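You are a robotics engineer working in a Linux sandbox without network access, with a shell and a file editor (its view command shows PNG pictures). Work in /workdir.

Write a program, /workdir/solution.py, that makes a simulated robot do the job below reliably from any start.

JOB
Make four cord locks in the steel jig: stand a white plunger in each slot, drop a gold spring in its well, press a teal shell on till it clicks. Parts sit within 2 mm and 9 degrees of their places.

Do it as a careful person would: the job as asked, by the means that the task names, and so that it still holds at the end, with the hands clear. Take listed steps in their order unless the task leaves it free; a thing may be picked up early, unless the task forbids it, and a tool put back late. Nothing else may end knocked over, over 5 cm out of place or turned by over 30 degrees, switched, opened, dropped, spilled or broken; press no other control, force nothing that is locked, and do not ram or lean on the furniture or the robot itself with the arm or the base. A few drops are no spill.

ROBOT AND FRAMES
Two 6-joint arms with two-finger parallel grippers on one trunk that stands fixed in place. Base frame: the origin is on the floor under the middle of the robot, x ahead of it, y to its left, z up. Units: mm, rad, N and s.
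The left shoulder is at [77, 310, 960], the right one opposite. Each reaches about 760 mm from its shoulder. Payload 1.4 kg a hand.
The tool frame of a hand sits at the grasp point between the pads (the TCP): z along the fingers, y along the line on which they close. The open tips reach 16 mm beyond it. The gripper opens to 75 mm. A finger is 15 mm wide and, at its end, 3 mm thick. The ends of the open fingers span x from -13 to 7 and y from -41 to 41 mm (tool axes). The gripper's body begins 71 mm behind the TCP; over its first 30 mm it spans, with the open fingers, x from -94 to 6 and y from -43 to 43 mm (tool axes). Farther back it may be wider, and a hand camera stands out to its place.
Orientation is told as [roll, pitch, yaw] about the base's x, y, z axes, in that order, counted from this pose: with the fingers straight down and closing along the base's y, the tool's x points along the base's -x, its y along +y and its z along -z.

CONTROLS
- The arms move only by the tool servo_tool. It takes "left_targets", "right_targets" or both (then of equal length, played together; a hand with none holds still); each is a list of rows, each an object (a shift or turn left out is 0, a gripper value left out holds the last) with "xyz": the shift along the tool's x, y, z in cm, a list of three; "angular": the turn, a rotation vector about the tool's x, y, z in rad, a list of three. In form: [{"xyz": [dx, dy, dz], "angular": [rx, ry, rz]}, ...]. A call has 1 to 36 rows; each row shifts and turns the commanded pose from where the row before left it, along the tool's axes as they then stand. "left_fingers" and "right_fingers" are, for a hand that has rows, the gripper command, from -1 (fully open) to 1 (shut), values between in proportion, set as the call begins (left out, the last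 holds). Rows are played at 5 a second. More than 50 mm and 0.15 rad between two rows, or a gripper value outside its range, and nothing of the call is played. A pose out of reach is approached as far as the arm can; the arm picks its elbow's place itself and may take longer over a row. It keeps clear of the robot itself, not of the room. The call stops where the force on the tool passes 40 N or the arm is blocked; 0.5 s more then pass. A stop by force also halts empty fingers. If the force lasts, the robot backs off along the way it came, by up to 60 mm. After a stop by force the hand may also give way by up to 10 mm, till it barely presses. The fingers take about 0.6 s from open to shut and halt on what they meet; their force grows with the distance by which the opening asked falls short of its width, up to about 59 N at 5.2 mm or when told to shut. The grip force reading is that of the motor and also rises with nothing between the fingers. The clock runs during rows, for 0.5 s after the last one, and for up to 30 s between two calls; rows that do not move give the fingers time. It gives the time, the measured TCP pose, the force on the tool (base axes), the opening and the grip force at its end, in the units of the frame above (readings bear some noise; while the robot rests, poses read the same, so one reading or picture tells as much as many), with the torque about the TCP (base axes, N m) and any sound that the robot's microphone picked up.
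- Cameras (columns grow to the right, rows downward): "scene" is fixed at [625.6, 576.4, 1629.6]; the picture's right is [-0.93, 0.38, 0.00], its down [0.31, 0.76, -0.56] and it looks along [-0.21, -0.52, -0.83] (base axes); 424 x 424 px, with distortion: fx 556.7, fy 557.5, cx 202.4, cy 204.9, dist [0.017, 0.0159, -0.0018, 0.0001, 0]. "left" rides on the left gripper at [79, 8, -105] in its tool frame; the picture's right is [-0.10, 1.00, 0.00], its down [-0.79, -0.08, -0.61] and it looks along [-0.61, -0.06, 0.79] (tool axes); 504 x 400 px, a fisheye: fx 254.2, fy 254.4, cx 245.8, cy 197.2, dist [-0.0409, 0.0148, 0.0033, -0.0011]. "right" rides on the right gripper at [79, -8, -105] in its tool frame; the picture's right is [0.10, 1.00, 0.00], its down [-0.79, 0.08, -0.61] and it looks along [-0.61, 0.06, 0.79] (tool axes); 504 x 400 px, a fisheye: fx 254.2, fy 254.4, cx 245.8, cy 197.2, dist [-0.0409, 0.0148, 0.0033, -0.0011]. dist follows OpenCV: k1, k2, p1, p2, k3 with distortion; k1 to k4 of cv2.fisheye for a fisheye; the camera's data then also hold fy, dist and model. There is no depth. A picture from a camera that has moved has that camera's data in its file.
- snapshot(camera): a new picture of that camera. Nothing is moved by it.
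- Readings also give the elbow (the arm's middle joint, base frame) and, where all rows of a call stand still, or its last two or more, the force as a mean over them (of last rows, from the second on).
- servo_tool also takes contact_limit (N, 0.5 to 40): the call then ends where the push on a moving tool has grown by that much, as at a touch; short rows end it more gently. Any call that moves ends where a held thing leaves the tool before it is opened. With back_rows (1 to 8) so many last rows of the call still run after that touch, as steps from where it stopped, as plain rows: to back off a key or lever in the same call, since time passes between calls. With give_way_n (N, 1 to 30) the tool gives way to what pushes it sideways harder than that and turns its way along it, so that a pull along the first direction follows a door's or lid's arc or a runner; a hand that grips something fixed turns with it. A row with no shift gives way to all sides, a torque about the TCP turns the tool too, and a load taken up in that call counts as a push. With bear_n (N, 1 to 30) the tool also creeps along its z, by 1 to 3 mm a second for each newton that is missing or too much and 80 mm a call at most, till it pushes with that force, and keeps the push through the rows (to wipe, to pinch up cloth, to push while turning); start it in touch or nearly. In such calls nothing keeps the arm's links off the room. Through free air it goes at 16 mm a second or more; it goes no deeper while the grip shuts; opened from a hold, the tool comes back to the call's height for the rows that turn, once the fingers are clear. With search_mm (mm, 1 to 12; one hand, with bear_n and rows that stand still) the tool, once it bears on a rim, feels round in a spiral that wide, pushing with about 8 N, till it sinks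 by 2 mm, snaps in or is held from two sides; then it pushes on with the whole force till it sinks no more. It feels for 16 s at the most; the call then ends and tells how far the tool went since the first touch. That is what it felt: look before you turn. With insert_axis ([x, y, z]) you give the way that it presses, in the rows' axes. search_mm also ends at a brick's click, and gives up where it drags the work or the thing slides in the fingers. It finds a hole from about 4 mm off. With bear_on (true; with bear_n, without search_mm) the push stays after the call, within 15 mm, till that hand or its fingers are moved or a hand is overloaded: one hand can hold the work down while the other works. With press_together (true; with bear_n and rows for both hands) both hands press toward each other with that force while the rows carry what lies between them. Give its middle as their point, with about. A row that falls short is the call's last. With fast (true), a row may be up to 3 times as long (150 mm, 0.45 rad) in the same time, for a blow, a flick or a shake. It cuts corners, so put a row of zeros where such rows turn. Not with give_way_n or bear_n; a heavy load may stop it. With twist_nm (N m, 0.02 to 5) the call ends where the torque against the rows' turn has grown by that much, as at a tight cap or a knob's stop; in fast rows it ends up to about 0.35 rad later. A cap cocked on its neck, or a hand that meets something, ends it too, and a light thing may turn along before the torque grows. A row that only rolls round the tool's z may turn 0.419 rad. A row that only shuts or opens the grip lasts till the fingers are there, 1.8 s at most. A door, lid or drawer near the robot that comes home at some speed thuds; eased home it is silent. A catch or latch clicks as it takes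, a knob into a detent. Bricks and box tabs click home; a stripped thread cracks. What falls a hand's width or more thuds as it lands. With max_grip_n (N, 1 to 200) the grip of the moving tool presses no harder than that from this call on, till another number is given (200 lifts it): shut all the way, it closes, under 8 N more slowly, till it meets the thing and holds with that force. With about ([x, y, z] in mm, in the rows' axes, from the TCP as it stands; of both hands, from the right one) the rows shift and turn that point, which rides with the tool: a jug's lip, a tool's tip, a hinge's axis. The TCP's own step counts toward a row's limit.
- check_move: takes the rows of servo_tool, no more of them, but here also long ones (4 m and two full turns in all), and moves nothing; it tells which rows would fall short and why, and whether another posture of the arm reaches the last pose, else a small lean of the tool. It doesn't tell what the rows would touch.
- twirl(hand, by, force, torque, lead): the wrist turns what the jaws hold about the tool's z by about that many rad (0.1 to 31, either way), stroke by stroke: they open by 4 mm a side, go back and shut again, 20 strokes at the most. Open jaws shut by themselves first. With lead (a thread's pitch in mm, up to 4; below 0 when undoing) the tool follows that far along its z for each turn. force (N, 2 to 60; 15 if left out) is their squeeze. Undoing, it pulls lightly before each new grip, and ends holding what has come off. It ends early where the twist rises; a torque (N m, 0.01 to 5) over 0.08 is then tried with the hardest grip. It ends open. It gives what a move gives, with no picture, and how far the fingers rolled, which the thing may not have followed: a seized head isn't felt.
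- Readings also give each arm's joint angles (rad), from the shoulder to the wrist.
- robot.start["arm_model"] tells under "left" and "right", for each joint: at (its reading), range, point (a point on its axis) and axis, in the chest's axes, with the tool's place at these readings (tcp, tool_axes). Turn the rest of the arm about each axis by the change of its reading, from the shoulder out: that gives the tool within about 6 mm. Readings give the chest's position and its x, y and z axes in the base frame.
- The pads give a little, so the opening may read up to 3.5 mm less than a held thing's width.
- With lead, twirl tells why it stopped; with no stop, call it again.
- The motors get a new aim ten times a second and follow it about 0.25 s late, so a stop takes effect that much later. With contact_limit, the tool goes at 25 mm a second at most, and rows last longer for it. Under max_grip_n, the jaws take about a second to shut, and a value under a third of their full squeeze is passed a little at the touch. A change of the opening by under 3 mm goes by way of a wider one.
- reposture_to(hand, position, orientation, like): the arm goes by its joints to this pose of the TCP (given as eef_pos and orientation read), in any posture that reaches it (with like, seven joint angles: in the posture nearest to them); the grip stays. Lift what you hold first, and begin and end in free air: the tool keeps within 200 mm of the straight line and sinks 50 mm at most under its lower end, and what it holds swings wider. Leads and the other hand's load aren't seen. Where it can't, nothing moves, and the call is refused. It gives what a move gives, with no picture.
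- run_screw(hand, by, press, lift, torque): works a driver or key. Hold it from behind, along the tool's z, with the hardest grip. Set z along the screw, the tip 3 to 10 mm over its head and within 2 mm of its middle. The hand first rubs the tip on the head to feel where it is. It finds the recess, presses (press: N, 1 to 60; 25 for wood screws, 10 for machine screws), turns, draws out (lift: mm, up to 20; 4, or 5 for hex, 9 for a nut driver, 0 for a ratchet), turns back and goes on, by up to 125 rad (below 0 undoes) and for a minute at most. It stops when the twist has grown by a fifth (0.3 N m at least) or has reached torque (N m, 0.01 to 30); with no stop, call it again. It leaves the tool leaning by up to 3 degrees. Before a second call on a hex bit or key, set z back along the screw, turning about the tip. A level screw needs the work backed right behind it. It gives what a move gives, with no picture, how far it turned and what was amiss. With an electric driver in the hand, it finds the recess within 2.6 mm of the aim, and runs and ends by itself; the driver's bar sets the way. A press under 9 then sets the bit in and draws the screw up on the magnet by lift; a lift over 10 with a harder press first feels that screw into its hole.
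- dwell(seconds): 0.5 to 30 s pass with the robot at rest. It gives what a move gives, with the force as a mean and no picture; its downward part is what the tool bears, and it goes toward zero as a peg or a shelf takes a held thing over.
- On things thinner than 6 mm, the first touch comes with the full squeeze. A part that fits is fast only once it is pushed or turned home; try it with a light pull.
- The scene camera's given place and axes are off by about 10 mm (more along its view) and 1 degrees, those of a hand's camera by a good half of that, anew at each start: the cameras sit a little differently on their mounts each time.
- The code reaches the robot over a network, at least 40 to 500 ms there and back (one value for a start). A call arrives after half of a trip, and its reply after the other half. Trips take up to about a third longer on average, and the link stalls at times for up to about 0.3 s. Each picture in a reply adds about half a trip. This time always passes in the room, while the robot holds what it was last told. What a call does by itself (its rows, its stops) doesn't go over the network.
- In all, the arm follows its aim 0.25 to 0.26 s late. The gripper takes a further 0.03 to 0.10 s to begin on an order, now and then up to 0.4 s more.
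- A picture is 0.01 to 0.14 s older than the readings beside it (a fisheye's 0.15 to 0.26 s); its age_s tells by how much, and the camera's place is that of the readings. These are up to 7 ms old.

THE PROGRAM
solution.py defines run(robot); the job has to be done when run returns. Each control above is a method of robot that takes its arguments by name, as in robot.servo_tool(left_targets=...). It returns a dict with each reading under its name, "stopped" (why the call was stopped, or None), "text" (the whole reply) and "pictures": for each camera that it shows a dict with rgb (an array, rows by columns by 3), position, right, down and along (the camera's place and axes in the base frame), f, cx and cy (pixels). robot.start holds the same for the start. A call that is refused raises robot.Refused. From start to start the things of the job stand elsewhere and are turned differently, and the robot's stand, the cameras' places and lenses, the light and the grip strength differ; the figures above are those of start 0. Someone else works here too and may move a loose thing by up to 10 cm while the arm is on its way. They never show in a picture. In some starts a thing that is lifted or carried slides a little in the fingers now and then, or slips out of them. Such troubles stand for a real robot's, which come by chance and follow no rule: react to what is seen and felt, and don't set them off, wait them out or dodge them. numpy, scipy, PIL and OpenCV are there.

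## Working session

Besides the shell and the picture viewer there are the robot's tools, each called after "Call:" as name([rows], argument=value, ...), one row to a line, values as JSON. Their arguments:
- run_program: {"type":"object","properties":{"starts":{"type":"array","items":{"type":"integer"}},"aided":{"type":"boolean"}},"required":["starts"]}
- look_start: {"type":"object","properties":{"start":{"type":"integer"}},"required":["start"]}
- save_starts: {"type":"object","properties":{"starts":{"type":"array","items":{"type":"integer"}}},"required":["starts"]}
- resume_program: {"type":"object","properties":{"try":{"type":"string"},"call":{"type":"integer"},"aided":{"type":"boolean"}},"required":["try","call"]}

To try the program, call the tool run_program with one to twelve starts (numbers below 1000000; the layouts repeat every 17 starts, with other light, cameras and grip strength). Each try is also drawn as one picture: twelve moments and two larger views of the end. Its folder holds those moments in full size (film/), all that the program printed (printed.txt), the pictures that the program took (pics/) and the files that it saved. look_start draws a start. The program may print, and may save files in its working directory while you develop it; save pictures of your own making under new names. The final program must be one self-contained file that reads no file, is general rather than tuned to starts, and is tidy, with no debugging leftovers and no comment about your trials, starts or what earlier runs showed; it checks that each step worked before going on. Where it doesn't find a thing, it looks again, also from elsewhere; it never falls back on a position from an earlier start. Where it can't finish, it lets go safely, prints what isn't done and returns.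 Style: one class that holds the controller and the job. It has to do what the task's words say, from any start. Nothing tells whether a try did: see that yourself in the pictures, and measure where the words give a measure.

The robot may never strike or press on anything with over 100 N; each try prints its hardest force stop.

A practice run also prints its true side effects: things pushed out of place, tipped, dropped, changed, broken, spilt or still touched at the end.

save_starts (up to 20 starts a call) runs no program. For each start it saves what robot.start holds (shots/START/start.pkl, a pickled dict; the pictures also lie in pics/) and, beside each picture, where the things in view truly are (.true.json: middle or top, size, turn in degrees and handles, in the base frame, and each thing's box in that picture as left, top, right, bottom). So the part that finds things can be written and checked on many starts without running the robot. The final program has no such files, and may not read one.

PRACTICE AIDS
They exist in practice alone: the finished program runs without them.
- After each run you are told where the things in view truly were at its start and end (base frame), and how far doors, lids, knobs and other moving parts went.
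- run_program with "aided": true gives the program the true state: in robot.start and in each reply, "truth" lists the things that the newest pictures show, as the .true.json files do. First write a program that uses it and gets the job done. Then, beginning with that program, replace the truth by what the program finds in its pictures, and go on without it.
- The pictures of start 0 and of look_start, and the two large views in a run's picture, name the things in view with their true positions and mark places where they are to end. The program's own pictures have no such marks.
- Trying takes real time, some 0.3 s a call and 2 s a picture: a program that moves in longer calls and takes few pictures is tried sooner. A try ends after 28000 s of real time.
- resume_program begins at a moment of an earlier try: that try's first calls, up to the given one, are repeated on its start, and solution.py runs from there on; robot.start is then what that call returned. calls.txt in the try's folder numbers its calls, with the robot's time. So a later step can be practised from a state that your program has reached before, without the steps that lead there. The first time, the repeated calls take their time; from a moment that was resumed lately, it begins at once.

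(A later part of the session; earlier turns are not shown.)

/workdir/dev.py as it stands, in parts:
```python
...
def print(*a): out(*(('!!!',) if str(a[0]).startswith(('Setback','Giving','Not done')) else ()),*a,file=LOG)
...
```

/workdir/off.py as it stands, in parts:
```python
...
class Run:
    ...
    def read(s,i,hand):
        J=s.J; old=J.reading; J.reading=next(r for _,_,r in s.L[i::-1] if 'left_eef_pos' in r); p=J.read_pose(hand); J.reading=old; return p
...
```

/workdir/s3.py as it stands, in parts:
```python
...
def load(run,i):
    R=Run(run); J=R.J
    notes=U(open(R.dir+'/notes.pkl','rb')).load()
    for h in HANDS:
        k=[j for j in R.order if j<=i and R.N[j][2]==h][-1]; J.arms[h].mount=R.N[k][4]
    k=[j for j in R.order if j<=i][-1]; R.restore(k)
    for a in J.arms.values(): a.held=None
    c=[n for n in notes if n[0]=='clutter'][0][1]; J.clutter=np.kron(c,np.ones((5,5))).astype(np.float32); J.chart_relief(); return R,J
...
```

```bash
cd /workdir && python3 - <<'P'
import re
for s,a,b in ((130,440,580),(132,375,470)):
    L=open(f'runs/027_start{s}/dev.txt').read().split('\n')
    on=False
    print('==',s)
    for l in L:
        m=re.match(r'\s+(\d+) [lr] t',l)
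        if m: on=a<=int(m.group(1))<=b
        if on and not l.startswith('  look'): print(re.sub(r't \d+\.\d+ ','',l.strip())[:130])
P
```

```text
== 130
440 r [515.5, -39.7, 819.8] F [-0.7, 0.9, 2.1] op 9.9 55.8
441 r [515.5, -40.4, 818.3] F [-0.4, -0.2, 0.4] op 9.9 55.7
!!! DROP near shell [513.4  -36.34 787.3 ] 442
442 r [512.8, -40.3, 822.2] F [4.3, 1.2, -0.6] op 24.0 0.0
!!! Setback: dropped.
443 r [513.5, -40.0, 846.7] F [0.4, 0.0, -1.5] op 24.0 0.0
444 r [512.7, -39.1, 867.8] F [-2.9, -1.2, -1.7] op 24.0 0.1
445 r [499.7, -37.3, 839.6] F [2.9, 2.5, 0.3] op 69.9 0.2
447 r [500.9, -36.5, 864.2] F [-1.7, -1.2, -1.8] op 69.9 0.0
448 r [500.3, -35.6, 872.4] F [-1.0, -0.9, -1.5] op 69.9 0.1
449 r [507.2, -44.4, 847.5] F [-0.1, -0.2, 1.5] op 69.9 0.2
!!! INSPECT shell [513. -36. 787.] 100.0 [446, 450] score 1.10 [504.9 -34.5 781. ] ang [ 89. -41. 166.] tilt 137 TRUE [([504.0, -3
451 r [507.6, -44.6, 867.8] F [2.2, -0.5, -1.8] op 69.9 0.1
452 r [507.7, -43.8, 868.5] F [-2.4, -2.3, -1.6] op 69.9 0.0
453 r [505.1, -43.8, 869.2] F [-2.7, -1.5, -0.4] op 52.3 0.0
455 r [514.4, -39.6, 828.6] F [-4.0, -1.5, 0.0] op 52.3 0.2
457 r [516.9, -39.8, 813.2] F [-0.1, -0.1, 1.5] op 52.3 0.2
458 r [516.6, -40.1, 810.2] F [1.8, 1.4, 0.4] op 52.3 0.1
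459 r [516.9, -39.8, 808.5] F [-0.2, -0.6, 1.1] op 52.3 0.0
460 r [516.7, -40.7, 806.4] F [-0.1, -0.5, 0.7] op 52.3 0.0
462 r [515.8, -40.2, 803.8] F [-0.4, -0.5, 1.5] op 52.3 0.0
463 r [516.5, -40.8, 801.5] F [-0.7, 0.9, 0.6] op 52.3 0.1
464 r [515.9, -40.2, 801.1] F [-1.4, 0.0, 0.3] op 45.3 0.1
465 r [516.4, -40.1, 800.0] F [-4.2, -1.8, 0.0] op 37.5 0.1
466 r [516.2, -40.1, 799.9] F [0.2, 0.3, 0.9] op 30.7 0.1
467 r [516.0, -40.1, 799.7] F [1.4, 0.0, 0.3] op 23.5 0.0
468 r [517.1, -39.7, 800.1] F [-3.6, -2.2, 0.6] op 15.5 0.0
469 r [516.6, -39.7, 798.9] F [3.4, 1.2, 0.2] op 10.6 8.4  snap
470 r [517.0, -40.6, 798.7] F [2.6, 1.9, 1.3] op 10.1 54.4
471 r [516.9, -40.4, 798.3] F [1.6, 1.0, 2.6] op 10.1 54.3
472 r [517.2, -40.6, 797.8] F [3.2, 1.5, 4.1] op 10.1 55.0
473 r [517.2, -40.2, 797.4] F [-1.6, 0.7, 4.9] op 10.1 54.7
474 r [517.0, -40.0, 797.1] F [-0.2, -0.3, 6.9] op 10.1 54.8
475 r [516.8, -39.8, 796.6] F [2.1, 1.0, 11.5] op 10.1 54.7
476 r [516.6, -40.1, 795.9] F [-0.3, 0.3, 12.2] op 10.1 54.2
477 r [516.4, -39.9, 795.5] F [-0.3, -0.4, 13.4] op 10.1 54.2
478 r [516.3, -40.2, 794.7] F [-3.9, -2.6, 15.9] op 10.1 54.2
479 r [516.3, -40.5, 794.2] F [0.7, -1.1, 19.0] op 10.1 54.1
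480 r [516.3, -40.2, 794.1] F [-5.2, -3.2, 19.5] op 10.1 54.1
481 r [516.2, -40.1, 793.6] F [-5.4, -3.0, 22.4] op 10.1 54.3
482 r [516.9, -39.5, 797.0] F [-4.3, -0.6, 5.3] op 10.1 54.4
483 r [516.9, -39.5, 798.5] F [-0.9, 0.8, 0.1] op 19.1 0.0
484 r [515.9, -39.8, 813.0] F [3.9, 2.6, 0.7] op 19.1 0.1
!!! TAMP False
!!! SETTLE [504.6 -35.1 780.9] ang [ 89. -41. 166.] tilt 137 TRUE [([515.0, -37.0, 773.0], -89.0, 0), ([516.0, -37.0, 773.0], -90.
PLAN shell None right end=True tilt=0.26 up=2.65 op=46.0 low=False cost=0.59 slot None (array([422.26,  -2.97, 768.17]), np.float6
485 r [516.1, -39.9, 836.3] F [-0.1, -0.9, -1.5] op 19.1 0.0
486 r [506.1, -44.6, 868.1] F [5.6, 1.5, 0.7] op 19.1 0.1
487 r [494.0, -41.3, 868.6] F [3.4, 1.9, 1.1] op 45.9 0.1
489 r [500.9, -33.8, 823.2] F [-0.2, -1.2, 0.8] op 45.9 0.1
491 r [501.5, -34.1, 809.7] F [0.0, -0.6, 0.9] op 45.9 0.1
492 r [501.5, -34.7, 805.6] F [-5.0, -3.2, 0.3] op 45.9 0.0
493 r [501.3, -34.3, 804.1] F [1.3, 1.8, 0.8] op 45.9 0.0
494 r [501.5, -35.4, 803.8] F [-0.9, -1.3, -0.4] op 45.9 0.1
495 r [501.3, -34.4, 802.7] F [0.3, -0.3, 0.9] op 45.9 0.1
497 r [501.8, -34.9, 799.5] F [0.0, 0.0, 0.6] op 45.9 0.0
498 r [501.3, -33.8, 798.7] F [0.3, -0.5, 0.8] op 45.9 0.0
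499 r [501.8, -34.8, 796.8] F [0.8, 0.0, 0.7] op 45.9 0.1
500 r [502.6, -34.6, 796.8] F [-3.6, -2.2, -0.1] op 38.1 0.2
501 r [502.7, -36.9, 798.0] F [-1.0, -1.2, 0.9] op 0.2 46.3
!!! Setback: the fingers closed to 0.2 mm on a shell.
503 r [502.9, -36.6, 797.2] F [0.8, 0.7, 1.0] op 9.7 0.0
504 r [503.0, -35.6, 816.5] F [4.6, 3.4, 0.1] op 9.7 0.1
505 r [502.4, -36.3, 840.4] F [0.3, -0.2, -0.1] op 9.7 0.0
506 r [494.8, -40.6, 867.3] F [3.9, 2.3, -0.3] op 9.7 0.0
507 r [488.1, -32.7, 840.3] F [3.2, 2.0, 0.1] op 70.3 0.0
509 r [489.0, -32.0, 863.7] F [-1.8, -1.9, -0.2] op 70.3 0.0
510 r [489.7, -31.4, 870.8] F [-1.0, -0.1, -0.2] op 70.3 0.1
511 r [497.6, -44.8, 845.9] F [-3.0, -2.8, -0.2] op 70.3 0.0
!!! INSPECT shell [504. -35. 782.] 100.0 [508, 512] score 1.03 [519.3 -37.5 772.4] ang [83.  2.  6.] tilt 6 TRUE [([518.0, -37.0, 
513 r [497.7, -45.5, 868.1] F [-3.0, -1.8, -0.8] op 70.3 0.1
514 r [497.0, -45.2, 868.2] F [4.0, 2.2, 0.1] op 70.3 0.0
515 r [504.5, -45.8, 869.6] F [0.1, 0.0, 0.2] op 53.0 0.0
517 r [514.3, -40.6, 822.5] F [-4.4, -2.2, -0.4] op 53.0 0.1
519 r [517.3, -39.8, 804.8] F [0.6, 1.2, 0.7] op 53.0 0.0
520 r [517.0, -39.8, 802.9] F [0.7, 0.5, 1.4] op 53.0 0.1
521 r [516.0, -39.8, 799.9] F [0.3, -0.7, 1.4] op 53.0 0.1
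522 r [516.5, -40.8, 798.9] F [-2.9, -1.3, 0.2] op 53.0 0.0
524 r [516.7, -40.4, 797.2] F [-0.7, 1.2, 1.1] op 53.0 0.1
525 r [516.0, -41.0, 793.4] F [-3.6, -2.4, 1.2] op 53.0 0.1
526 r [517.0, -40.7, 793.5] F [-3.6, -1.6, -0.3] op 45.0 0.0
527 r [517.0, -41.2, 792.7] F [1.1, 0.9, 0.6] op 38.2 0.1
528 r [516.9, -41.1, 792.7] F [1.1, 0.1, -0.6] op 31.3 0.1
529 r [516.8, -41.0, 792.7] F [-0.4, 1.4, -0.4] op 23.0 0.0
530 r [516.7, -40.9, 792.6] F [-0.7, 0.6, -0.1] op 16.2 0.1
531 r [516.7, -40.8, 792.6] F [0.3, 0.6, 0.6] op 10.5 12.9
532 r [516.6, -40.7, 792.6] F [0.2, 0.0, -0.1] op 10.0 57.5
533 r [516.3, -40.9, 792.0] F [1.6, 2.2, 3.0] op 10.0 57.3
534 r [516.5, -40.6, 791.2] F [3.1, 1.1, 7.2] op 10.0 57.6
535 r [516.6, -41.1, 790.9] F [-2.4, -1.1, 6.5] op 10.0 57.5
536 r [516.5, -40.9, 790.8] F [0.1, 0.4, 8.5] op 10.0 57.4
537 r [516.3, -40.7, 790.2] F [1.8, 0.8, 10.9] op 10.0 57.5
538 r [516.3, -40.7, 789.4] F [-2.7, -1.5, 12.5] op 10.0 57.5
539 r [516.2, -40.7, 789.0] F [-2.1, -1.1, 14.2] op 10.0 57.8
540 r [516.1, -40.7, 788.6] F [-0.5, -0.7, 17.4] op 10.0 57.8
541 r [516.2, -41.1, 788.3] F [-0.5, -0.1, 19.1] op 10.0 56.9
542 r [515.7, -40.7, 787.8] F [-4.2, -2.5, 21.0] op 10.0 57.9
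543 r [516.4, -40.6, 790.7] F [-5.3, -2.9, 5.7] op 10.0 57.4
544 r [516.6, -40.4, 792.4] F [0.2, 0.3, -0.6] op 18.9 0.0
545 r [517.5, -40.5, 806.6] F [4.7, 3.0, -0.1] op 18.9 0.2
!!! TAMP False
!!! SETTLE [519.1 -37.9 772.4] ang [83.  2.  6.] tilt 6 TRUE [([516.0, -37.0, 773.0], -90.0, 2), ([515.0, -37.0, 773.0], -89.0, 0)
PLAN shell None right end=False tilt=0.44 up=0.54 op=22.0 low=False cost=0.40 slot None (array([403.44,  39.16, 771.04]), np.float
546 r [515.9, -41.1, 831.9] F [5.4, 2.1, -1.5] op 18.9 0.1
547 r [503.1, -47.2, 867.7] F [1.0, 0.5, -0.4] op 18.9 0.0
548 r [520.3, -42.3, 871.1] F [-4.2, -1.1, -1.0] op 22.1 0.1
550 r [519.6, -43.4, 814.3] F [-1.5, 0.9, 0.5] op 22.1 0.1
552 r [519.7, -43.1, 805.3] F [-0.2, -0.4, 0.7] op 22.1 0.1
553 r [519.8, -43.2, 803.0] F [-0.2, -0.5, 1.4] op 22.1 0.1
554 r [519.4, -43.9, 800.5] F [0.9, 1.2, 1.1] op 22.1 0.1
555 r [520.0, -43.1, 797.4] F [-4.8, -2.5, -0.2] op 22.1 0.1
557 r [520.2, -42.9, 795.9] F [-0.3, -0.5, 1.1] op 22.1 0.0
558 r [519.0, -43.9, 792.0] F [-3.7, -1.8, 0.3] op 22.1 0.1
559 r [519.1, -43.9, 791.9] F [-3.5, -2.0, 0.0] op 14.2 0.0
560 r [517.3, -43.1, 792.0] F [0.9, 0.4, 2.0] op 10.3 59.9
562 r [518.8, -42.2, 802.3] F [1.2, 0.5, -2.5] op 10.3 59.6
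563 r [518.9, -42.2, 802.4] F [1.4, 0.5, -2.6] op 10.2 59.8
565 r [519.8, -42.3, 829.5] F [1.4, 0.6, -0.8] op 10.2 59.9
566 r [518.9, -41.6, 869.8] F [2.8, 1.5, 0.4] op 10.2 59.8
567 r [404.4, 39.7, 868.9] F [-0.3, 0.3, 0.1] op 10.3 59.5
569 r [403.5, 41.1, 801.3] F [0.6, -0.4, 1.5] op 10.3 59.9
570 r [405.1, 40.3, 777.1] F [-0.7, 0.0, 2.1] op 10.3 59.9
571 r [405.6, 40.3, 776.6] F [-0.2, 0.5, 4.3] op 10.3 60.2
572 r [406.1, 41.3, 777.1] F [-2.1, -2.7, 2.0] op 10.3 60.0
573 r [405.8, 41.5, 776.9] F [-0.4, -1.7, 0.7] op 19.2 0.1
574 r [405.0, 40.4, 794.7] F [0.5, 0.3, -1.5] op 19.2 0.0
575 r [405.9, 40.2, 795.6] F [-0.7, -0.9, -0.8] op 28.0 0.0
576 r [405.4, 40.4, 816.3] F [0.6, 1.1, -1.3] op 28.0 0.1
577 r [406.1, 40.8, 841.1] F [0.0, 0.3, -1.0] op 28.0 0.0
578 r [405.9, 41.8, 866.8] F [-0.1, -0.3, -1.7] op 28.0 0.1
579 r [262.7, -459.9, 980.2] F [1.5, -1.1, 0.5] op 28.0 0.1
580 l [420.5, 56.5, 839.7] F [-1.2, 1.3, -0.5] op 70.2 0.1
== 132
375 l [235.9, 212.3, 817.6] F [0.5, -1.1, 1.3] op 9.6 52.7
376 l [235.5, 212.6, 814.7] F [-2.1, -0.7, 0.4] op 9.6 52.4
!!! DROP near shell [217.06 221.69 783.77] 377
377 l [235.3, 210.9, 822.0] F [0.7, 0.7, -1.6] op 23.0 0.0
!!! Setback: dropped.
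378 l [235.0, 210.3, 847.6] F [-0.2, 0.4, -2.3] op 23.0 0.1
379 l [235.1, 208.4, 873.9] F [-0.4, 0.6, -2.2] op 23.0 0.0
380 l [237.9, 219.2, 844.7] F [0.2, 0.3, 0.2] op 69.2 0.0
382 l [238.0, 218.5, 868.3] F [0.8, 0.2, -0.5] op 69.2 0.1
383 l [238.1, 216.9, 873.7] F [0.0, 0.2, -2.1] op 69.2 0.0
384 l [226.2, 217.7, 846.0] F [-1.1, 0.9, 0.1] op 69.2 0.1
386 l [226.4, 217.5, 870.7] F [0.0, -1.5, -1.8] op 69.2 0.0
387 l [226.4, 215.9, 873.0] F [0.1, -0.4, -1.0] op 69.2 0.1
388 l [260.4, 208.0, 845.4] F [-1.1, 0.7, -0.5] op 69.2 0.0
390 l [260.4, 207.3, 869.1] F [-0.5, -0.3, -1.9] op 69.2 0.0
391 l [260.3, 205.6, 872.4] F [-1.0, 0.3, -0.6] op 69.2 0.0
392 l [226.3, 194.3, 845.6] F [0.2, 0.5, 0.7] op 69.2 0.0
!!! INSPECT shell [217. 222. 784.] 100.0 [381, 385, 389, 393] score 1.12 [235.8 220.4 775.3] ang [-102.    3.  -10.] tilt 10 TRUE 
394 l [225.1, 194.9, 868.4] F [0.6, -0.4, -2.1] op 69.2 0.0
395 l [224.6, 193.5, 872.6] F [-0.2, 0.6, -0.4] op 69.2 0.1
396 l [196.1, 210.2, 873.3] F [-0.3, -0.2, -0.3] op 53.6 0.1
398 l [196.1, 210.2, 873.3] F [-0.2, 0.3, 0.5] op 53.6 0.1
400 l [196.1, 210.2, 873.4] F [0.7, 0.2, 0.1] op 53.6 0.1
401 l [197.0, 209.9, 871.7] F [-1.4, 0.3, 0.7] op 53.6 0.1
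402 l [196.9, 210.0, 871.6] F [-1.9, 1.1, -0.8] op 53.6 0.0
403 l [196.9, 210.0, 871.6] F [-1.3, 0.4, 1.2] op 53.6 0.2
404 l [196.9, 209.9, 871.6] F [-0.8, -0.2, 0.2] op 53.6 0.1
405 l [197.0, 209.9, 871.6] F [-0.4, 0.3, 0.8] op 53.6 0.1
406 l [197.0, 209.9, 871.6] F [-1.9, 0.7, 0.2] op 53.6 0.0
407 l [197.0, 209.9, 871.6] F [-0.5, 0.0, 0.9] op 53.6 0.0
408 l [197.0, 209.9, 871.6] F [-1.1, 0.4, 0.2] op 53.6 0.2
409 l [197.0, 209.9, 871.6] F [-0.9, -0.7, -0.2] op 53.6 0.1
410 l [197.0, 209.9, 871.6] F [-0.9, 0.1, -0.2] op 53.6 0.0
412 l [197.3, 209.1, 871.7] F [1.3, -0.7, 1.0] op 53.6 0.0
413 l [196.8, 209.1, 871.9] F [1.5, -0.5, 0.3] op 53.6 0.1
414 l [196.8, 209.1, 871.9] F [0.7, 0.1, 0.1] op 53.6 0.0
415 l [196.8, 209.1, 871.8] F [1.1, -0.9, 0.8] op 53.6 0.1
416 l [196.7, 209.2, 871.9] F [0.6, -0.7, 0.0] op 53.6 0.1
417 l [196.7, 209.2, 871.9] F [2.1, -0.6, 0.4] op 53.6 0.0
418 l [196.7, 209.2, 871.9] F [0.6, 0.8, 0.7] op 53.6 0.1
419 l [196.7, 209.3, 871.9] F [1.2, 0.3, 0.4] op 53.6 0.0
420 l [196.7, 209.3, 871.9] F [0.4, -0.8, 0.0] op 53.6 0.1
421 l [196.6, 209.3, 871.9] F [1.3, -0.4, -0.2] op 53.6 0.0
422 l [197.0, 209.3, 871.8] F [-1.3, 1.5, 0.0] op 46.6 0.1
423 l [197.0, 209.3, 871.5] F [-1.6, 0.1, -1.1] op 38.5 0.0
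424 l [197.0, 209.3, 871.5] F [-0.2, -0.2, 0.5] op 31.4 0.1
425 l [196.9, 209.3, 871.5] F [-0.2, 0.0, -0.2] op 23.4 0.0
426 l [196.9, 209.3, 871.5] F [0.5, 0.7, 0.4] op 16.4 0.0
427 l [196.9, 209.3, 871.5] F [0.0, 0.2, -0.4] op 8.7 0.1
428 l [196.9, 209.3, 871.5] F [-0.7, 0.5, -0.4] op 0.0 42.9
429 l [196.9, 209.3, 871.5] F [-0.4, -0.7, 0.6] op 0.0 43.1
430 l [196.9, 209.3, 871.5] F [0.7, 0.7, 0.5] op 0.0 43.0
431 l [196.9, 209.3, 871.5] F [0.5, 0.2, 0.8] op 0.0 43.2
432 l [196.9, 209.3, 871.5] F [-0.4, -0.8, 0.9] op 0.0 43.3
433 l [196.9, 209.3, 871.5] F [1.1, 0.1, 0.1] op 0.0 43.1
434 l [196.9, 209.3, 871.5] F [0.0, -0.4, -0.2] op 0.0 43.3
435 l [196.9, 209.3, 871.5] F [0.3, 0.0, -0.2] op 0.0 43.0
436 l [196.9, 209.3, 871.5] F [-0.1, 0.0, 0.5] op 0.0 42.8
437 l [196.9, 209.3, 871.5] F [0.3, 1.0, 0.0] op 0.0 43.3
438 l [196.9, 209.3, 871.5] F [0.0, -0.6, -0.4] op 0.0 42.6
439 l [196.9, 209.3, 871.5] F [1.0, 0.5, -0.7] op 0.0 43.3
440 l [196.9, 209.3, 871.5] F [1.3, 0.1, -0.4] op 0.0 42.8
441 l [196.9, 209.3, 871.5] F [-0.9, 0.2, 0.5] op 0.0 42.5
442 l [196.9, 209.3, 871.5] F [0.2, 0.2, -0.3] op 0.0 43.6
443 l [196.9, 209.3, 871.5] F [0.2, -0.8, 0.0] op 0.0 43.0
444 l [196.9, 209.3, 871.5] F [-0.4, -1.0, -0.2] op 0.0 43.2
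445 l [198.5, 209.1, 891.3] F [-0.3, -0.4, -2.0] op 0.0 43.3
446 l [198.0, 208.9, 892.0] F [1.0, -0.6, -0.3] op 10.2 0.1
447 l [198.4, 209.0, 913.4] F [0.1, 1.1, -0.8] op 10.2 0.0
!!! TAMP False
!!! SETTLE [235.8 220.4 775.4] ang [-102.    3.  -10.] tilt 10 TRUE [([235.0, 219.0, 774.0], -104.0, 0)]
PLAN shell None left end=False tilt=0.35 up=0.53 op=22.0 low=False cost=0.18 slot None (array([406.84,  36.44, 772.14]), np.float6
448 l [232.9, 205.6, 893.4] F [-0.2, 2.6, -0.7] op 22.0 0.0
450 l [232.0, 204.9, 817.9] F [1.0, 0.2, -0.3] op 22.0 0.0
452 l [234.1, 205.0, 809.4] F [0.5, -0.5, 0.0] op 22.0 0.0
453 l [232.8, 205.8, 806.9] F [0.3, 0.0, 0.9] op 22.0 0.1
454 l [232.4, 205.6, 804.3] F [-0.9, 0.1, 1.1] op 22.0 0.0
455 l [232.9, 205.5, 802.4] F [-0.3, -0.4, 1.1] op 22.0 0.0
457 l [232.4, 205.5, 799.1] F [0.2, 0.0, 1.0] op 22.0 0.1
458 l [233.5, 206.0, 796.7] F [-0.2, 0.1, 0.6] op 22.0 0.1
459 l [233.1, 206.0, 796.8] F [0.6, -1.0, -1.0] op 12.9 0.0
460 l [233.0, 206.0, 796.8] F [0.6, -0.2, -1.0] op 9.9 56.5
462 l [233.6, 205.7, 811.2] F [-0.6, -0.1, -1.2] op 9.9 55.8
463 l [233.7, 205.6, 811.2] F [-0.3, 0.3, -2.1] op 9.9 56.7
465 l [233.2, 206.3, 835.5] F [0.6, -0.9, -1.8] op 9.9 56.0
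466 l [233.7, 206.2, 872.8] F [0.0, 0.1, -1.9] op 9.9 55.9
467 l [418.5, 15.5, 885.4] F [-1.5, -0.3, 0.5] op 9.9 56.5
469 l [419.5, 13.2, 809.8] F [0.7, -0.5, 0.4] op 9.9 56.0
470 l [418.4, 14.1, 787.7] F [-0.2, 0.0, 1.0] op 9.9 56.1
```

```bash
cd /workdir && grep -n -A22 'Traceback' runs/027_start132/dev.txt | cut -c1-200 | head -60; grep -c FAIL o_a.txt o_b.txt o_c.txt o_d.txt; cat s33.py | head -30
```

```text
899:!!! Traceback (most recent call last):
900-  File "solution.py", line 1657, in complete2
901-    try: complete(*a)
902-         ~~~~~~~~^^^^
903-  File "solution.py", line 1528, in complete
904-    self.advance(name, slots)
905-    ~~~~~~~~~~~~^^^^^^^^^^^^^
906-  File "solution.py", line 1509, in advance
907-    trial = self.find(name, slots)
908-  File "solution.py", line 1452, in find
909-    score, trial = self.inspect(name, slots, place, 100.0)
910-                   ~~~~~~~~~~~~^^^^^^^^^^^^^^^^^^^^^^^^^^^
911-  File "solution.py", line 1623, in inspect
912-    n = len(s.robot.log); t0 = time.process_time(); sc, t = CordLockJob.inspect(s, name, slots, place, radius)
913-                                                            ~~~~~~~~~~~~~~~~~~~^^^^^^^^^^^^^^^^^^^^^^^^^^^^^^^
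914-  File "solution.py", line 1437, in inspect
915-    self.go(hand, pose, opening=70.0)
916-    ~~~~~~~^^^^^^^^^^^^^^^^^^^^^^^^^^
917-  File "solution.py", line 978, in go
918-    self.play(hand, poses, rest=rest, **options)
919-    ~~~~~~~~~^^^^^^^^^^^^^^^^^^^^^^^^^^^^^^^^^^^
920-  File "solution.py", line 1655, in play2
921-    return play(*a,**k)
o_a.txt:3
o_b.txt:2
o_c.txt:2
o_d.txt:3
import glob,re,numpy as np
n=0
for f in sorted(glob.glob('runs/01[4-9]*/dev.txt')+glob.glob('runs/02*/dev.txt')):
    E=[];plan=None
    def flush(end):
        global n
        if plan and E and plan.split()[2]!='None':
            n+=1; A=np.array([e for e in E if e[5]>{'plunger':3,'spring':16,'shell':21}[plan.split()[1]]] or E[:1])
            if np.abs(A[:,1:4]).max()>2.6 or A[:,4].max()>6: print(f[5:16],' '.join(plan.split()[1:6]),'looks',len(E),end); print(A[:5].round(1))
    for l in open(f):
        if l.startswith('PLAN'): flush(''); plan=l; E=[]
        if 'Setback' in l: flush(l.strip()); plan=None
        m=re.search(r'look (\d+) (.) jig .*foot \[(.*?)\] ERR \w+ \[(.*?)\] true \[.*?\] (\S+) (\d+)',l)
        if m: E.append([int(m[1]),*map(float,m[4].split()),int(m[6]),float(m[3].split()[2])])
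    flush('')
print(n)
```

```bash
cd /workdir && sed -n 835,945p runs/027_start132/dev.txt | grep -v '^  File\|^    [a-z~]' | cut -c1-200; cat src/g_plan.py
```

```text
  look 791 l jig jig:0.84/1.8,0.84/1.8,0.84/1.8,0.84/1.8,0.84/1.8 spr:0.97/0.7 plu:0.95/0.4 0.3s []
    792 l t 1121.4 [196.0, 211.5, 873.8] F [0.1, -0.2, 0.1] op 53.0 0.1  
  look 793 l jig jig:0.81/0.6,0.81/0.6,0.81/0.6,0.81/0.6,0.81/0.6 spr:0.97/0.7 plu:0.96/0.4 0.3s []
    794 l t 1123.2 [196.0, 211.5, 873.8] F [-0.3, 0.9, 0.6] op 53.0 0.1  
    795 l t 1124.2 [198.6, 210.6, 871.3] F [0.7, -1.2, -0.1] op 53.0 0.1  
    796 l t 1125.1 [199.5, 210.5, 870.5] F [-0.1, -0.3, 0.6] op 53.0 0.1  
    797 l t 1126.1 [199.5, 210.5, 870.5] F [-0.3, 0.1, -0.4] op 53.0 0.1  
    798 l t 1127.1 [199.5, 210.5, 870.5] F [0.5, -0.3, 0.0] op 53.0 0.0  
    799 l t 1128.1 [199.5, 210.5, 870.5] F [-1.2, 0.0, -0.3] op 53.0 0.1  
    800 l t 1129.1 [199.5, 210.5, 870.5] F [-1.1, -0.2, 0.6] op 53.0 0.0  
    801 l t 1130.1 [199.5, 210.5, 870.5] F [-0.7, 0.1, -0.4] op 53.0 0.0  
    802 l t 1131.1 [199.5, 210.5, 870.5] F [-0.3, -0.4, 0.3] op 53.0 0.0  
    803 l t 1132.1 [199.5, 210.5, 870.5] F [-0.3, -0.2, 0.0] op 53.0 0.0  
    804 l t 1133.0 [199.5, 210.5, 870.5] F [-0.8, 0.2, 0.2] op 53.0 0.0  
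  look 805 l jig jig:0.81/1.3,0.81/1.3,0.81/1.3,0.81/1.3,0.81/1.3 spr:0.97/0.9 plu:0.96/0.6 0.3s []
    806 l t 1134.7 [199.5, 210.5, 870.5] F [-0.5, 0.1, 0.0] op 53.0 0.0  
    807 l t 1135.7 [199.5, 210.5, 870.5] F [0.1, -0.2, -0.8] op 53.0 0.1  
    808 l t 1136.7 [199.5, 210.5, 870.4] F [-0.9, 0.1, -0.1] op 53.0 0.0  
    809 l t 1137.7 [199.5, 210.4, 870.4] F [-0.3, 0.1, 0.4] op 53.0 0.2  
    810 l t 1138.7 [199.4, 210.3, 870.5] F [-0.1, -0.9, 0.3] op 53.0 0.1  
    811 l t 1139.6 [199.4, 210.3, 870.5] F [0.8, 0.1, 0.0] op 53.0 0.1  
    812 l t 1140.6 [199.4, 210.3, 870.5] F [0.4, -0.3, 0.4] op 53.0 0.1  
    813 l t 1141.6 [199.3, 210.3, 870.5] F [0.0, -0.3, 0.4] op 53.0 0.0  
    814 l t 1142.6 [199.3, 210.3, 870.5] F [0.5, -0.1, 1.0] op 53.0 0.1  
    815 l t 1143.6 [199.3, 210.3, 870.5] F [0.4, -0.3, 0.4] op 53.0 0.0  
    816 l t 1144.8 [198.5, 209.8, 870.5] F [-1.4, 1.4, -0.3] op 46.0 0.1  
    817 l t 1145.9 [198.8, 209.9, 870.3] F [-1.4, 1.1, 0.4] op 38.0 0.1  
    818 l t 1147.1 [198.8, 209.9, 870.3] F [0.4, 0.6, 0.0] op 31.1 0.0  
    819 l t 1148.1 [198.7, 209.9, 870.3] F [-0.9, 0.4, -1.1] op 23.9 0.1  
    820 l t 1149.3 [198.8, 210.0, 870.3] F [-0.5, 0.7, 0.5] op 16.2 0.0  
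    821 l t 1150.5 [198.8, 210.0, 870.3] F [-0.5, 0.4, 0.3] op 7.8 0.1  
    822 l t 1152.0 [198.5, 209.3, 870.3] F [-0.5, 0.6, -0.3] op 0.0 43.9  
    823 l t 1153.0 [198.5, 209.3, 870.4] F [0.8, 0.1, -0.3] op 0.0 42.9  
    824 l t 1154.0 [198.5, 209.3, 870.4] F [-0.9, 1.5, -0.9] op 0.0 42.9  
    825 l t 1155.0 [198.5, 209.3, 870.4] F [-0.7, 0.4, -0.9] op 0.0 42.9  
    826 l t 1156.0 [198.5, 209.3, 870.4] F [0.0, 0.6, 0.4] op 0.0 43.5  
    827 l t 1157.0 [198.5, 209.3, 870.4] F [0.4, 0.0, -0.1] op 0.0 42.7  
    828 l t 1158.0 [198.5, 209.3, 870.4] F [0.8, 0.3, -0.3] op 0.0 42.7  
    829 l t 1159.9 [200.2, 209.4, 890.6] F [0.9, -0.2, -2.4] op 0.0 42.3  
    830 l t 1161.3 [200.0, 209.4, 891.1] F [-1.0, 0.3, -0.3] op 9.9 0.0  
    831 l t 1163.3 [201.1, 209.7, 913.0] F [-0.4, 0.1, -1.4] op 9.9 0.1  
!!! TAMP False
!!! SETTLE [246.2 217.1 781.1] ang [-99. -23.   7.] tilt 24 TRUE [([246.0, 217.0, 782.0], -101.0, 37)]
PLAN shell None left end=False tilt=0.0 up=-0.14 op=22.0 low=False cost=0.11 slot None (array([251.1 , 159.02, 774.72]), np.float64(-1.29)) 1.1s
    832 l t 1169.0 [238.1, 212.7, 893.7] F [-0.1, 0.1, 0.2] op 21.8 0.2  
  look 833 l None plu:0.98/0.9 jig:0.91/0.8 0.1s 
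    834 l t 1171.7 [241.3, 212.3, 826.2] F [-0.2, -0.4, 0.4] op 21.8 0.0  
  look 835 l None plu:0.99/0.8 jig:0.87/1.0 0.1s 
    836 l t 1173.6 [246.5, 213.4, 815.0] F [-0.7, -0.5, 1.1] op 21.8 0.0  
    837 l t 1174.5 [245.1, 213.1, 812.3] F [-1.4, -0.2, 1.0] op 21.8 0.0  
    838 l t 1175.5 [245.8, 214.0, 809.6] F [-0.4, -0.6, 1.3] op 21.8 0.1  
    839 l t 1176.5 [246.1, 214.4, 808.6] F [-0.3, -1.0, 1.4] op 21.8 0.1  
  look 840 l None plu:0.99/1.1 jig:0.82/0.6 0.1s 
    841 l t 1178.0 [247.0, 214.2, 805.9] F [-0.5, -0.9, 0.0] op 21.8 0.0  
    842 l t 1178.9 [244.2, 213.9, 803.7] F [-0.2, 0.0, 1.0] op 21.8 0.1  
    843 l t 1180.1 [244.6, 213.8, 803.8] F [-1.5, -0.7, 0.9] op 12.7 0.0  
    844 l t 1181.5 [242.4, 214.1, 804.0] F [-0.1, -0.3, 1.5] op 0.1 43.1  snap
  look 845 l None plu:0.99/1.7 jig:0.80/1.1 0.1s 
!!! Setback: the fingers closed to 0.1 mm on a shell.
    846 l t 1183.6 [243.8, 214.6, 803.6] F [-0.4, -0.3, 0.7] op 10.2 0.3  
    847 l t 1185.5 [245.2, 214.1, 824.8] F [0.3, -0.1, -0.9] op 10.2 0.1  
    848 l t 1186.9 [245.5, 214.1, 848.8] F [1.3, 0.4, -1.9] op 10.2 0.1  
    849 l t 1188.5 [245.3, 212.5, 872.6] F [0.5, 0.2, -1.4] op 10.2 0.0  
    850 l t 1192.3 [202.8, 223.6, 862.4] F [-1.1, 0.2, -0.7] op 10.2 0.0  
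!!! Traceback (most recent call last):
         ~~~~~~~~^^^^
                   ~~~~~~~~~~~~^^^^^^^^^^^^^^^^^^^^^^^^^^^
                                                            ~~~~~~~~~~~~~~~~~~~^^^^^^^^^^^^^^^^^^^^^^^^^^^^^^^
                   ~~~~~~~~~~~~~~~~~~~~~^^^^^^^^^^^
           ~~~~~~~~~~~~^^
Refused: row 1 steps farther than a row can; nothing moved

!!! Giving up: row 1 steps farther than a row can; nothing moved.
    851 l t 1195.4 [283.5, 462.1, 978.0] F [-2.1, -1.0, -1.2] op 10.2 0.0  
!!! Not done: slot 1 lacks its shell.
!!! Not done: slot 4 lacks its shell.
END stages [2, 3, 3, 2] calls 852
    # ---------------------------------------------------------------- planning

    def yaw(self, name):
        return self.state[FIXTURE_STATE[name]][2]

    def pose_of(self, part):
        """A part's middle and axes; one in a pocket goes with its holder."""
        if part.pocket is None:
            return trial_pose(part.trial)
        return trial_pose(self.standing_trial(part.name, part.name, part.pocket, -PARTS[part.name][3]))

    def strain(self, hand, pose, opening):
        """How awkward a true pose is; infinite where it is out of reach or a known thing is in the way."""
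        if self.solve(hand, pose)[1] < -0.45 or self.overlap(pose, opening) > 1:
            return np.inf
        read, points = self.read_for(hand, pose), pose[0] + gripper_shape(opening) @ pose[1].T
        (angles, margin), heights = self.solve(hand, read), points[:, 2] - self.state[TABLE_STATE]
        margin = min(margin, self.solve(hand, raised(read, 30.0))[1])
        if margin < 0 or np.any((points + read[0] - pose[0])[:, 0] < np.where(heights < TRUNK.step, TRUNK.low, TRUNK.high)):
            return np.inf
        intrusion = (self.charted(self.clutter, points) - heights - 1).max()
        cost = 2 * max(0.0, 0.1 - margin) + 2 * max(0.0, ELBOW.good - angles[2]) ** 2 + 0.02 * abs(angles[5])
        return cost + (10 + intrusion / 4 if intrusion > 0 else 0.0)

    def stance(self, name, hand, endwise, tilt, slot):
        """The cost and the heading, told from the jig's yaw, of the best way to hold a part in a slot."""
        point, opening = self.seat("jig", slot, RELEASE[name] + GRIP_HEIGHT[name][endwise]), PARTS[name][not endwise] + 4
        turns = np.arange(8) * np.pi / 4 if name == "spring" else np.array([0.0, np.pi]) + endwise * np.pi / 2
        return min((self.strain(hand, grip_pose(point, self.yaw("jig") + angle, tilt), opening), angle) for angle in turns)

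    def grips(self, name, pose, leeways=LEEWAYS[:1]):
        """The ways to take a part with this pose, each with its cost and the tilt that would stand the part upright."""
        (centre, axes), height, grips = pose, PARTS[name][2], []
        sides = [turn(angle * UP)[:, 1] for angle in np.arange(0, 2 * np.pi, np.pi / (4 if name == "spring" else 2))]
        for closing, (room, shift), tilt in product(sides + [UP, -UP], leeways, TILTS):
            if abs(axes[2] @ closing) > 0.4:
                continue
            heading, span = heading_of(axes @ closing) - np.pi / 2, PARTS[name][np.argmax(np.abs(closing))]
            ahead, own = turn(heading * UP)[:, 0], axes
            if name == "spring" and ahead @ axes[:, 2] < -0.7:  # either end may be its head
                own = axes * [1, -1, -1]
            lean = 0.0 if closing[2] else np.arctan2(ahead @ own[:, 2], own[2, 2])
            endwise = name != "spring" and bool(abs(closing[0]) > 0.9)
            level = centre[2] + extent(name, axes[2]) - height + GRIP_HEIGHT[name][endwise] - abs(shift)
            tool = grip_pose(np.r_[(centre + (10 - height / 2) * own[:, 2] + shift * ahead)[:2], level], heading, tilt)
            lift = self.overlap(tool, span + room)
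            tool = raised(tool, lift)
            edge = np.linspace([-6, 0, TIP], [7, 0, TIP], 14) @ tool[1].T + tool[0] - centre
            lowest = edge[:, 2].min()
            edge = edge[edge[:, 2] < max(lowest + 1.5, abs(axes[2, 2]) * height / 2 - 4.5)]
            if lift > 0.5 and lowest > -1.2 or np.abs(edge @ ahead).min() > 0.6 * extent(name, ahead @ axes) + 0.3:
                continue
            cost = 2 * (tilt - TILT.easy) ** 2 + 0.3 * endwise + abs(closing[2]) + 0.1 * (leeways[0][0] - room + abs(shift))
            grips += [SimpleNamespace(
                hand=hand, endwise=endwise, tilt=tilt, upright=tilt + lean, span=span, opening=span + room, low=lift > 0.5,
                direct=axes[2, 2] > 0.9999 and tilt >= TILT.easy and not shift,
                hold=relative((centre, own), tool), pose=relative(tool, pose),
                cost=cost + self.strain(hand, tool, span + room) + self.random.uniform(0, 0.3 * self.setbacks))
                for hand in HANDS]
        return [grip for grip in grips if grip.cost < np.inf]

    def erecting(self, name, pose):
        """The cost of gripping a lying part so that it can be stood upright, even if it lies a little askew."""
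        heads = [pose[1][:, 2], -pose[1][:, 2]][:1 + (name == "spring")]
        return min(max(self.strain(hand, grip_pose(np.r_[pose[0][:2], self.state[TABLE_STATE] + 7.5], heading_of(head) + skew,
                                                   TILT.least), PARTS[name][0] + 11) for skew in (-0.12, 0.12))
                   for hand in HANDS for head in heads)

    def detour(self, name, grips, onward):
        """The cost, the grip and the tool's pose of a good way to set a part on the table, for gripping it anew.

        The part is stood upright where that can be done; else it is laid flat so that the next grip can do so,
        or at least brought into the open.
        """
        spots, found = self.free_spots(), []
        ways = [(grip, tilt, (tool_axes(0.0, tilt) @ grip.hold[1])[2]) for grip in grips
                for tilt in {grip.tilt, np.clip(grip.upright, TILT.least, TILT.most)}]
        stood = [way for way in ways if way[2][2] > 0.995]
        laid = [way for way in ways if (np.hypot(*way[2][:2]) if name == "spring" else abs(way[2][1])) > 0.6]
        moved = [way for way in ways if way[2][2] <= 0.995 and way[1] == way[0].tilt]
        for some, rate in ((stood, onward), (laid, partial(self.erecting, name)), (moved, lambda pose: 20.0)):
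            costs, rated = np.array([grip.cost + 3 * min(abs(up[2]), 1 - up[2]) for grip, _, up in some]), 0
            for attempt in range(3000 if some and len(spots) else 0):
                index = np.argmin(costs + self.random.exponential(0.3 + attempt / 500, len(costs)) * 10)
                (grip, tilt, _), spot = some[index], self.random.choice(spots)
                tool_turn = tool_axes(self.random.uniform(-np.pi, np.pi), tilt)
                offset, axes = compose((0.0, tool_turn), grip.hold)
                centre = spot + extent(name, axes[2]) * UP
                tool = raised((centre - offset, tool_turn), min(5.0, self.overlap((centre - offset, tool_turn), grip.opening)))
                cost = costs[index] + self.strain(grip.hand, tool, grip.opening)
                rated += cost < np.inf
                if cost < np.inf and (cost := cost + rate((centre, axes))) < np.inf:
                    found.append((cost, grip, tool))
                if len(found) >= 12 or rated >= 250:
                    break
            if found:
                break
        return min(found, key=lambda way: way[0], default=(np.inf, None, None))

    def plan(self, parts, slots):
        """The part to take next and its grip; then its slot and the heading there, or else a pose on the table.

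        Parts are paired with slots so that the remaining pairs stay feasible. A stray part comes first.
        """
        name, stance = parts[0].name, cache(partial(self.stance, parts[0].name))

        def direct(grips, slot):
            ways = [(grip, *stance(grip.hand, grip.endwise, grip.tilt, slot)) for grip in grips if grip.direct]
            return min(((grip.cost + cost, grip, angle) for grip, cost, angle in ways),
                       key=lambda way: way[0], default=(np.inf, None, None))

        def onward(pose):
            return direct(self.grips(name, (pose[0], turn(heading_of(pose[1][:, 0]) * UP))), slot)[0]

        self.chart_relief()
        grips = [self.grips(name, self.pose_of(part), LEEWAYS if part.pocket is None else LEEWAYS[:1])
                 for part in parts[:len(slots)]]
        ways = [{slot: direct(some, slot) for slot in slots} for some in grips]
        order = min(permutations(slots, len(ways)),
                    key=lambda order: sum(min(way[slot][0], 3.0) ** 2 for way, slot in zip(ways, order)))
        hardest = np.argsort([-way[slot][0] for way, slot in zip(ways, order)])
        for index in [0] if parts[0].pocket is None else hardest:
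            cost, grip, angle = ways[index][slot := order[index]]
            if cost > REGRIP and (other := self.detour(name, grips[index], onward))[0] + REGRIP < cost:
                return parts[index], other[1], None, other[2]
            if cost < np.inf:
                return parts[index], grip, slot, angle
        raise Impasse(f"no way is found to bring a {name} to the jig")
```

```bash
cd /workdir && python3 - <<'P'
import pickle,numpy as np
np.set_printoptions(suppress=True,precision=2,linewidth=200)
L=pickle.load(open('runs/027_start132/log.pkl','rb'))
for i in list(range(374,402))+list(range(786,796))+list(range(846,852)):
    n,k,r=L[i]
    if n=='snapshot': continue
    rows=k.get('left_targets',[])
    print(i,len(rows),r['left_eef_pos'],r['left_orientation'],r['left_joint angles'],r['stopped'], r['text'][:0])
print(L[396][2]['text']); print(L[850][2]['text'])
print(np.array(L[0][2]['arm_model']['left']['range']))
P
```

```text
375 1 [235.9, 212.3, 817.6] [0.072, -0.37, -1.786] [0.377, -0.173, 0.0, 2.663, 0.511, 1.22, -1.37] None 
376 1 [235.5, 212.6, 814.7] [0.07, -0.37, -1.784] [0.377, -0.162, 0.0, 2.67, 0.497, 1.22, -1.37] None 
377 7 [235.3, 210.9, 822.0] [0.073, -0.373, -1.787] [0.382, -0.188, 0.0, 2.655, 0.536, 1.216, -1.367] None 
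378 2 [235.0, 210.3, 847.6] [0.073, -0.373, -1.789] [0.386, -0.267, 0.0, 2.59, 0.677, 1.218, -1.363] None 
379 4 [235.1, 208.4, 873.9] [0.075, -0.375, -1.792] [0.394, -0.326, 0.0, 2.513, 0.808, 1.216, -1.358] None 
380 7 [237.9, 219.2, 844.7] [0.068, -0.19, -1.988] [0.492, -0.227, 0.0, 2.567, 0.716, 1.388, -1.48] None 
382 2 [238.0, 218.5, 868.3] [0.071, -0.19, -1.991] [0.496, -0.281, 0.0, 2.501, 0.834, 1.388, -1.482] None 
383 1 [238.1, 216.9, 873.7] [0.073, -0.192, -1.995] [0.501, -0.29, 0.0, 2.484, 0.859, 1.386, -1.48] None 
384 13 [226.2, 217.7, 846.0] [0.028, -0.229, -1.002] [0.496, -0.258, 0.0, 2.588, 0.597, 1.485, -0.494] None 
386 2 [226.4, 217.5, 870.7] [0.028, -0.232, -0.997] [0.494, -0.316, 0.0, 2.519, 0.721, 1.485, -0.489] None 
387 1 [226.4, 215.9, 873.0] [0.028, -0.234, -0.998] [0.501, -0.318, 0.0, 2.508, 0.731, 1.485, -0.483] None 
388 14 [260.4, 208.0, 845.4] [-0.031, -0.221, 0.016] [0.396, -0.098, 0.0, 2.464, 0.559, 1.63, 0.403] None 
390 2 [260.4, 207.3, 869.1] [-0.03, -0.218, 0.016] [0.4, -0.147, 0.0, 2.4, 0.677, 1.63, 0.405] None 
391 1 [260.3, 205.6, 872.4] [-0.031, -0.218, 0.012] [0.407, -0.15, 0.0, 2.388, 0.691, 1.63, 0.408] None 
392 14 [226.3, 194.3, 845.6] [-0.051, -0.157, 1.023] [0.473, -0.201, 0.0, 2.546, 0.735, 1.723, 1.487] None 
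394 2 [225.1, 194.9, 868.4] [-0.043, -0.155, 1.021] [0.473, -0.251, 0.0, 2.48, 0.857, 1.723, 1.487] None 
395 1 [224.6, 193.5, 872.6] [-0.044, -0.155, 1.019] [0.482, -0.258, 0.0, 2.468, 0.876, 1.723, 1.492] None 
396 30 [196.1, 210.2, 873.3] [-0.012, -0.087, -0.182] [0.513, -0.265, 0.0, 2.475, 0.845, 1.588, 0.332] None 
398 19 [196.1, 210.2, 873.3] [-0.012, -0.087, -0.182] [0.513, -0.265, 0.0, 2.475, 0.845, 1.588, 0.332] None 
400 16 [196.1, 210.2, 873.4] [-0.012, -0.087, -0.182] [0.513, -0.265, 0.0, 2.475, 0.845, 1.588, 0.332] None 
401 1 [197.0, 209.9, 871.7] [-0.012, -0.089, -0.18] [0.513, -0.258, 0.0, 2.478, 0.834, 1.588, 0.332] None 
786 14 [225.9, 195.8, 845.4] [-0.057, -0.148, 1.027] [0.459, -0.211, 0.0, 2.555, 0.728, 1.712, 1.477] None 
788 2 [224.8, 196.5, 869.4] [-0.054, -0.148, 1.025] [0.459, -0.269, 0.0, 2.491, 0.853, 1.712, 1.475] None 
789 1 [225.5, 196.5, 873.3] [-0.059, -0.142, 1.019] [0.45, -0.278, 0.0, 2.48, 0.866, 1.705, 1.461] None 
790 30 [195.9, 211.5, 873.8] [-0.026, -0.093, -0.147] [0.492, -0.281, 0.0, 2.484, 0.841, 1.578, 0.344] None 
792 19 [196.0, 211.5, 873.8] [-0.026, -0.093, -0.147] [0.492, -0.281, 0.0, 2.484, 0.841, 1.578, 0.344] None 
794 16 [196.0, 211.5, 873.8] [-0.026, -0.093, -0.147] [0.492, -0.281, 0.0, 2.484, 0.841, 1.578, 0.344] None 
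795 1 [198.6, 210.6, 871.3] [-0.031, -0.101, -0.15] [0.489, -0.272, 0.0, 2.489, 0.82, 1.576, 0.337] None 
846 3 [243.8, 214.6, 803.6] [-0.014, 0.033, 1.391] [0.188, -0.009, 0.0, 2.623, 0.513, 1.538, 1.58] None 
847 6 [245.2, 214.1, 824.8] [-0.017, 0.033, 1.389] [0.188, -0.082, 0.0, 2.578, 0.628, 1.538, 1.578] None 
848 2 [245.5, 214.1, 848.8] [-0.016, 0.033, 1.389] [0.188, -0.152, 0.0, 2.52, 0.757, 1.538, 1.578] None 
849 4 [245.3, 212.5, 872.6] [0.011, 0.043, 1.389] [0.188, -0.178, 0.0, 2.436, 0.894, 1.527, 1.576] None 
850 24 [202.8, 223.6, 862.4] [-0.112, 0.02, -0.04] [0.304, -0.164, 0.0, 2.47, 0.826, 1.459, 0.265] None 
851 10 [283.5, 462.1, 978.0] [0.028, -0.077, -0.028] [-0.552, 0.08, 0.0, 1.74, 1.243, 1.552, -0.578] None 
time_s: 545.6
left_eef_pos: [196.1, 210.2, 873.3]
left_orientation: [-0.012, -0.087, -0.182]
left_contact_force: [-0.3, -0.2, -0.3]
left_ft_torque: [0.06, 0.01, 0.03]
left_opening: 53.6
left_grip_force: 0.1
left_joint angles: [0.513, -0.265, 0.0, 2.475, 0.845, 1.588, 0.332]
left_elbow: [17.3, 325.9, 1212.4]
left hand out of reach, approached as far as the arm can: row 12 (row 12: the arm would meet the robot's body; short by 1.0 mm and 0.087 rad)
right_eef_pos: [261.9, -468.2, 985.2]
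right_orientation: [-0.021, -0.007, -0.021]
right_contact_force: [-0.3, -0.2, 0.0]
right_ft_torque: [0.04, -0.04, 0.02]
right_opening: 12.2
right_grip_force: 0.1
right_joint angles: [-0.595, 0.084, 0.0, 1.717, 1.323, 1.585, -0.574]
right_elbow: [94.0, -322.3, 1223.5]
left joints allow a turn about the tool's z of: [0.0, -1.745]
chest position: [0.2, -0.1, 959.9]
chest axes: [[1.0, 0.0, 0.0], [0.0, 1.0, 0.0], [0.0, 0.0, 1.0]]
time_s: 1192.3
left_eef_pos: [202.8, 223.6, 862.4]
left_orientation: [-0.112, 0.02, -0.04]
left_contact_force: [-1.1, 0.2, -0.7]
left_ft_torque: [0.02, 0.01, 0.01]
left_opening: 10.2
left_grip_force: 0.0
left_joint angles: [0.304, -0.164, 0.0, 2.47, 0.826, 1.459, 0.265]
left_elbow: [40.7, 310.2, 1219.5]
left hand out of reach, approached as far as the arm can: row 14 (row 14: the arm would meet the robot's body; short by 2.0 mm and 0.087 rad)
right_eef_pos: [261.8, -468.2, 985.2]
right_orientation: [-0.021, -0.007, -0.021]
right_contact_force: [0.2, 0.5, -0.3]
right_ft_torque: [-0.01, 0.01, 0.03]
right_opening: 12.2
right_grip_force: 0.1
right_joint angles: [-0.595, 0.084, 0.0, 1.717, 1.325, 1.585, -0.574]
right_elbow: [94.0, -322.3, 1223.5]
left joints allow a turn about the tool's z of: [0.0, -1.92]
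chest position: [0.2, -0.1, 959.9]
chest axes: [[1.0, 0.0, 0.0], [0.0, 1.0, 0.0], [0.0, 0.0, 1.0]]
[[-2.58  3.02]
 [-1.54  2.06]
 [ 0.    0.  ]
 [ 0.03  3.05]
 [-1.54  1.54]
 [ 0.03  3.11]
 [-2.06  2.06]]
```

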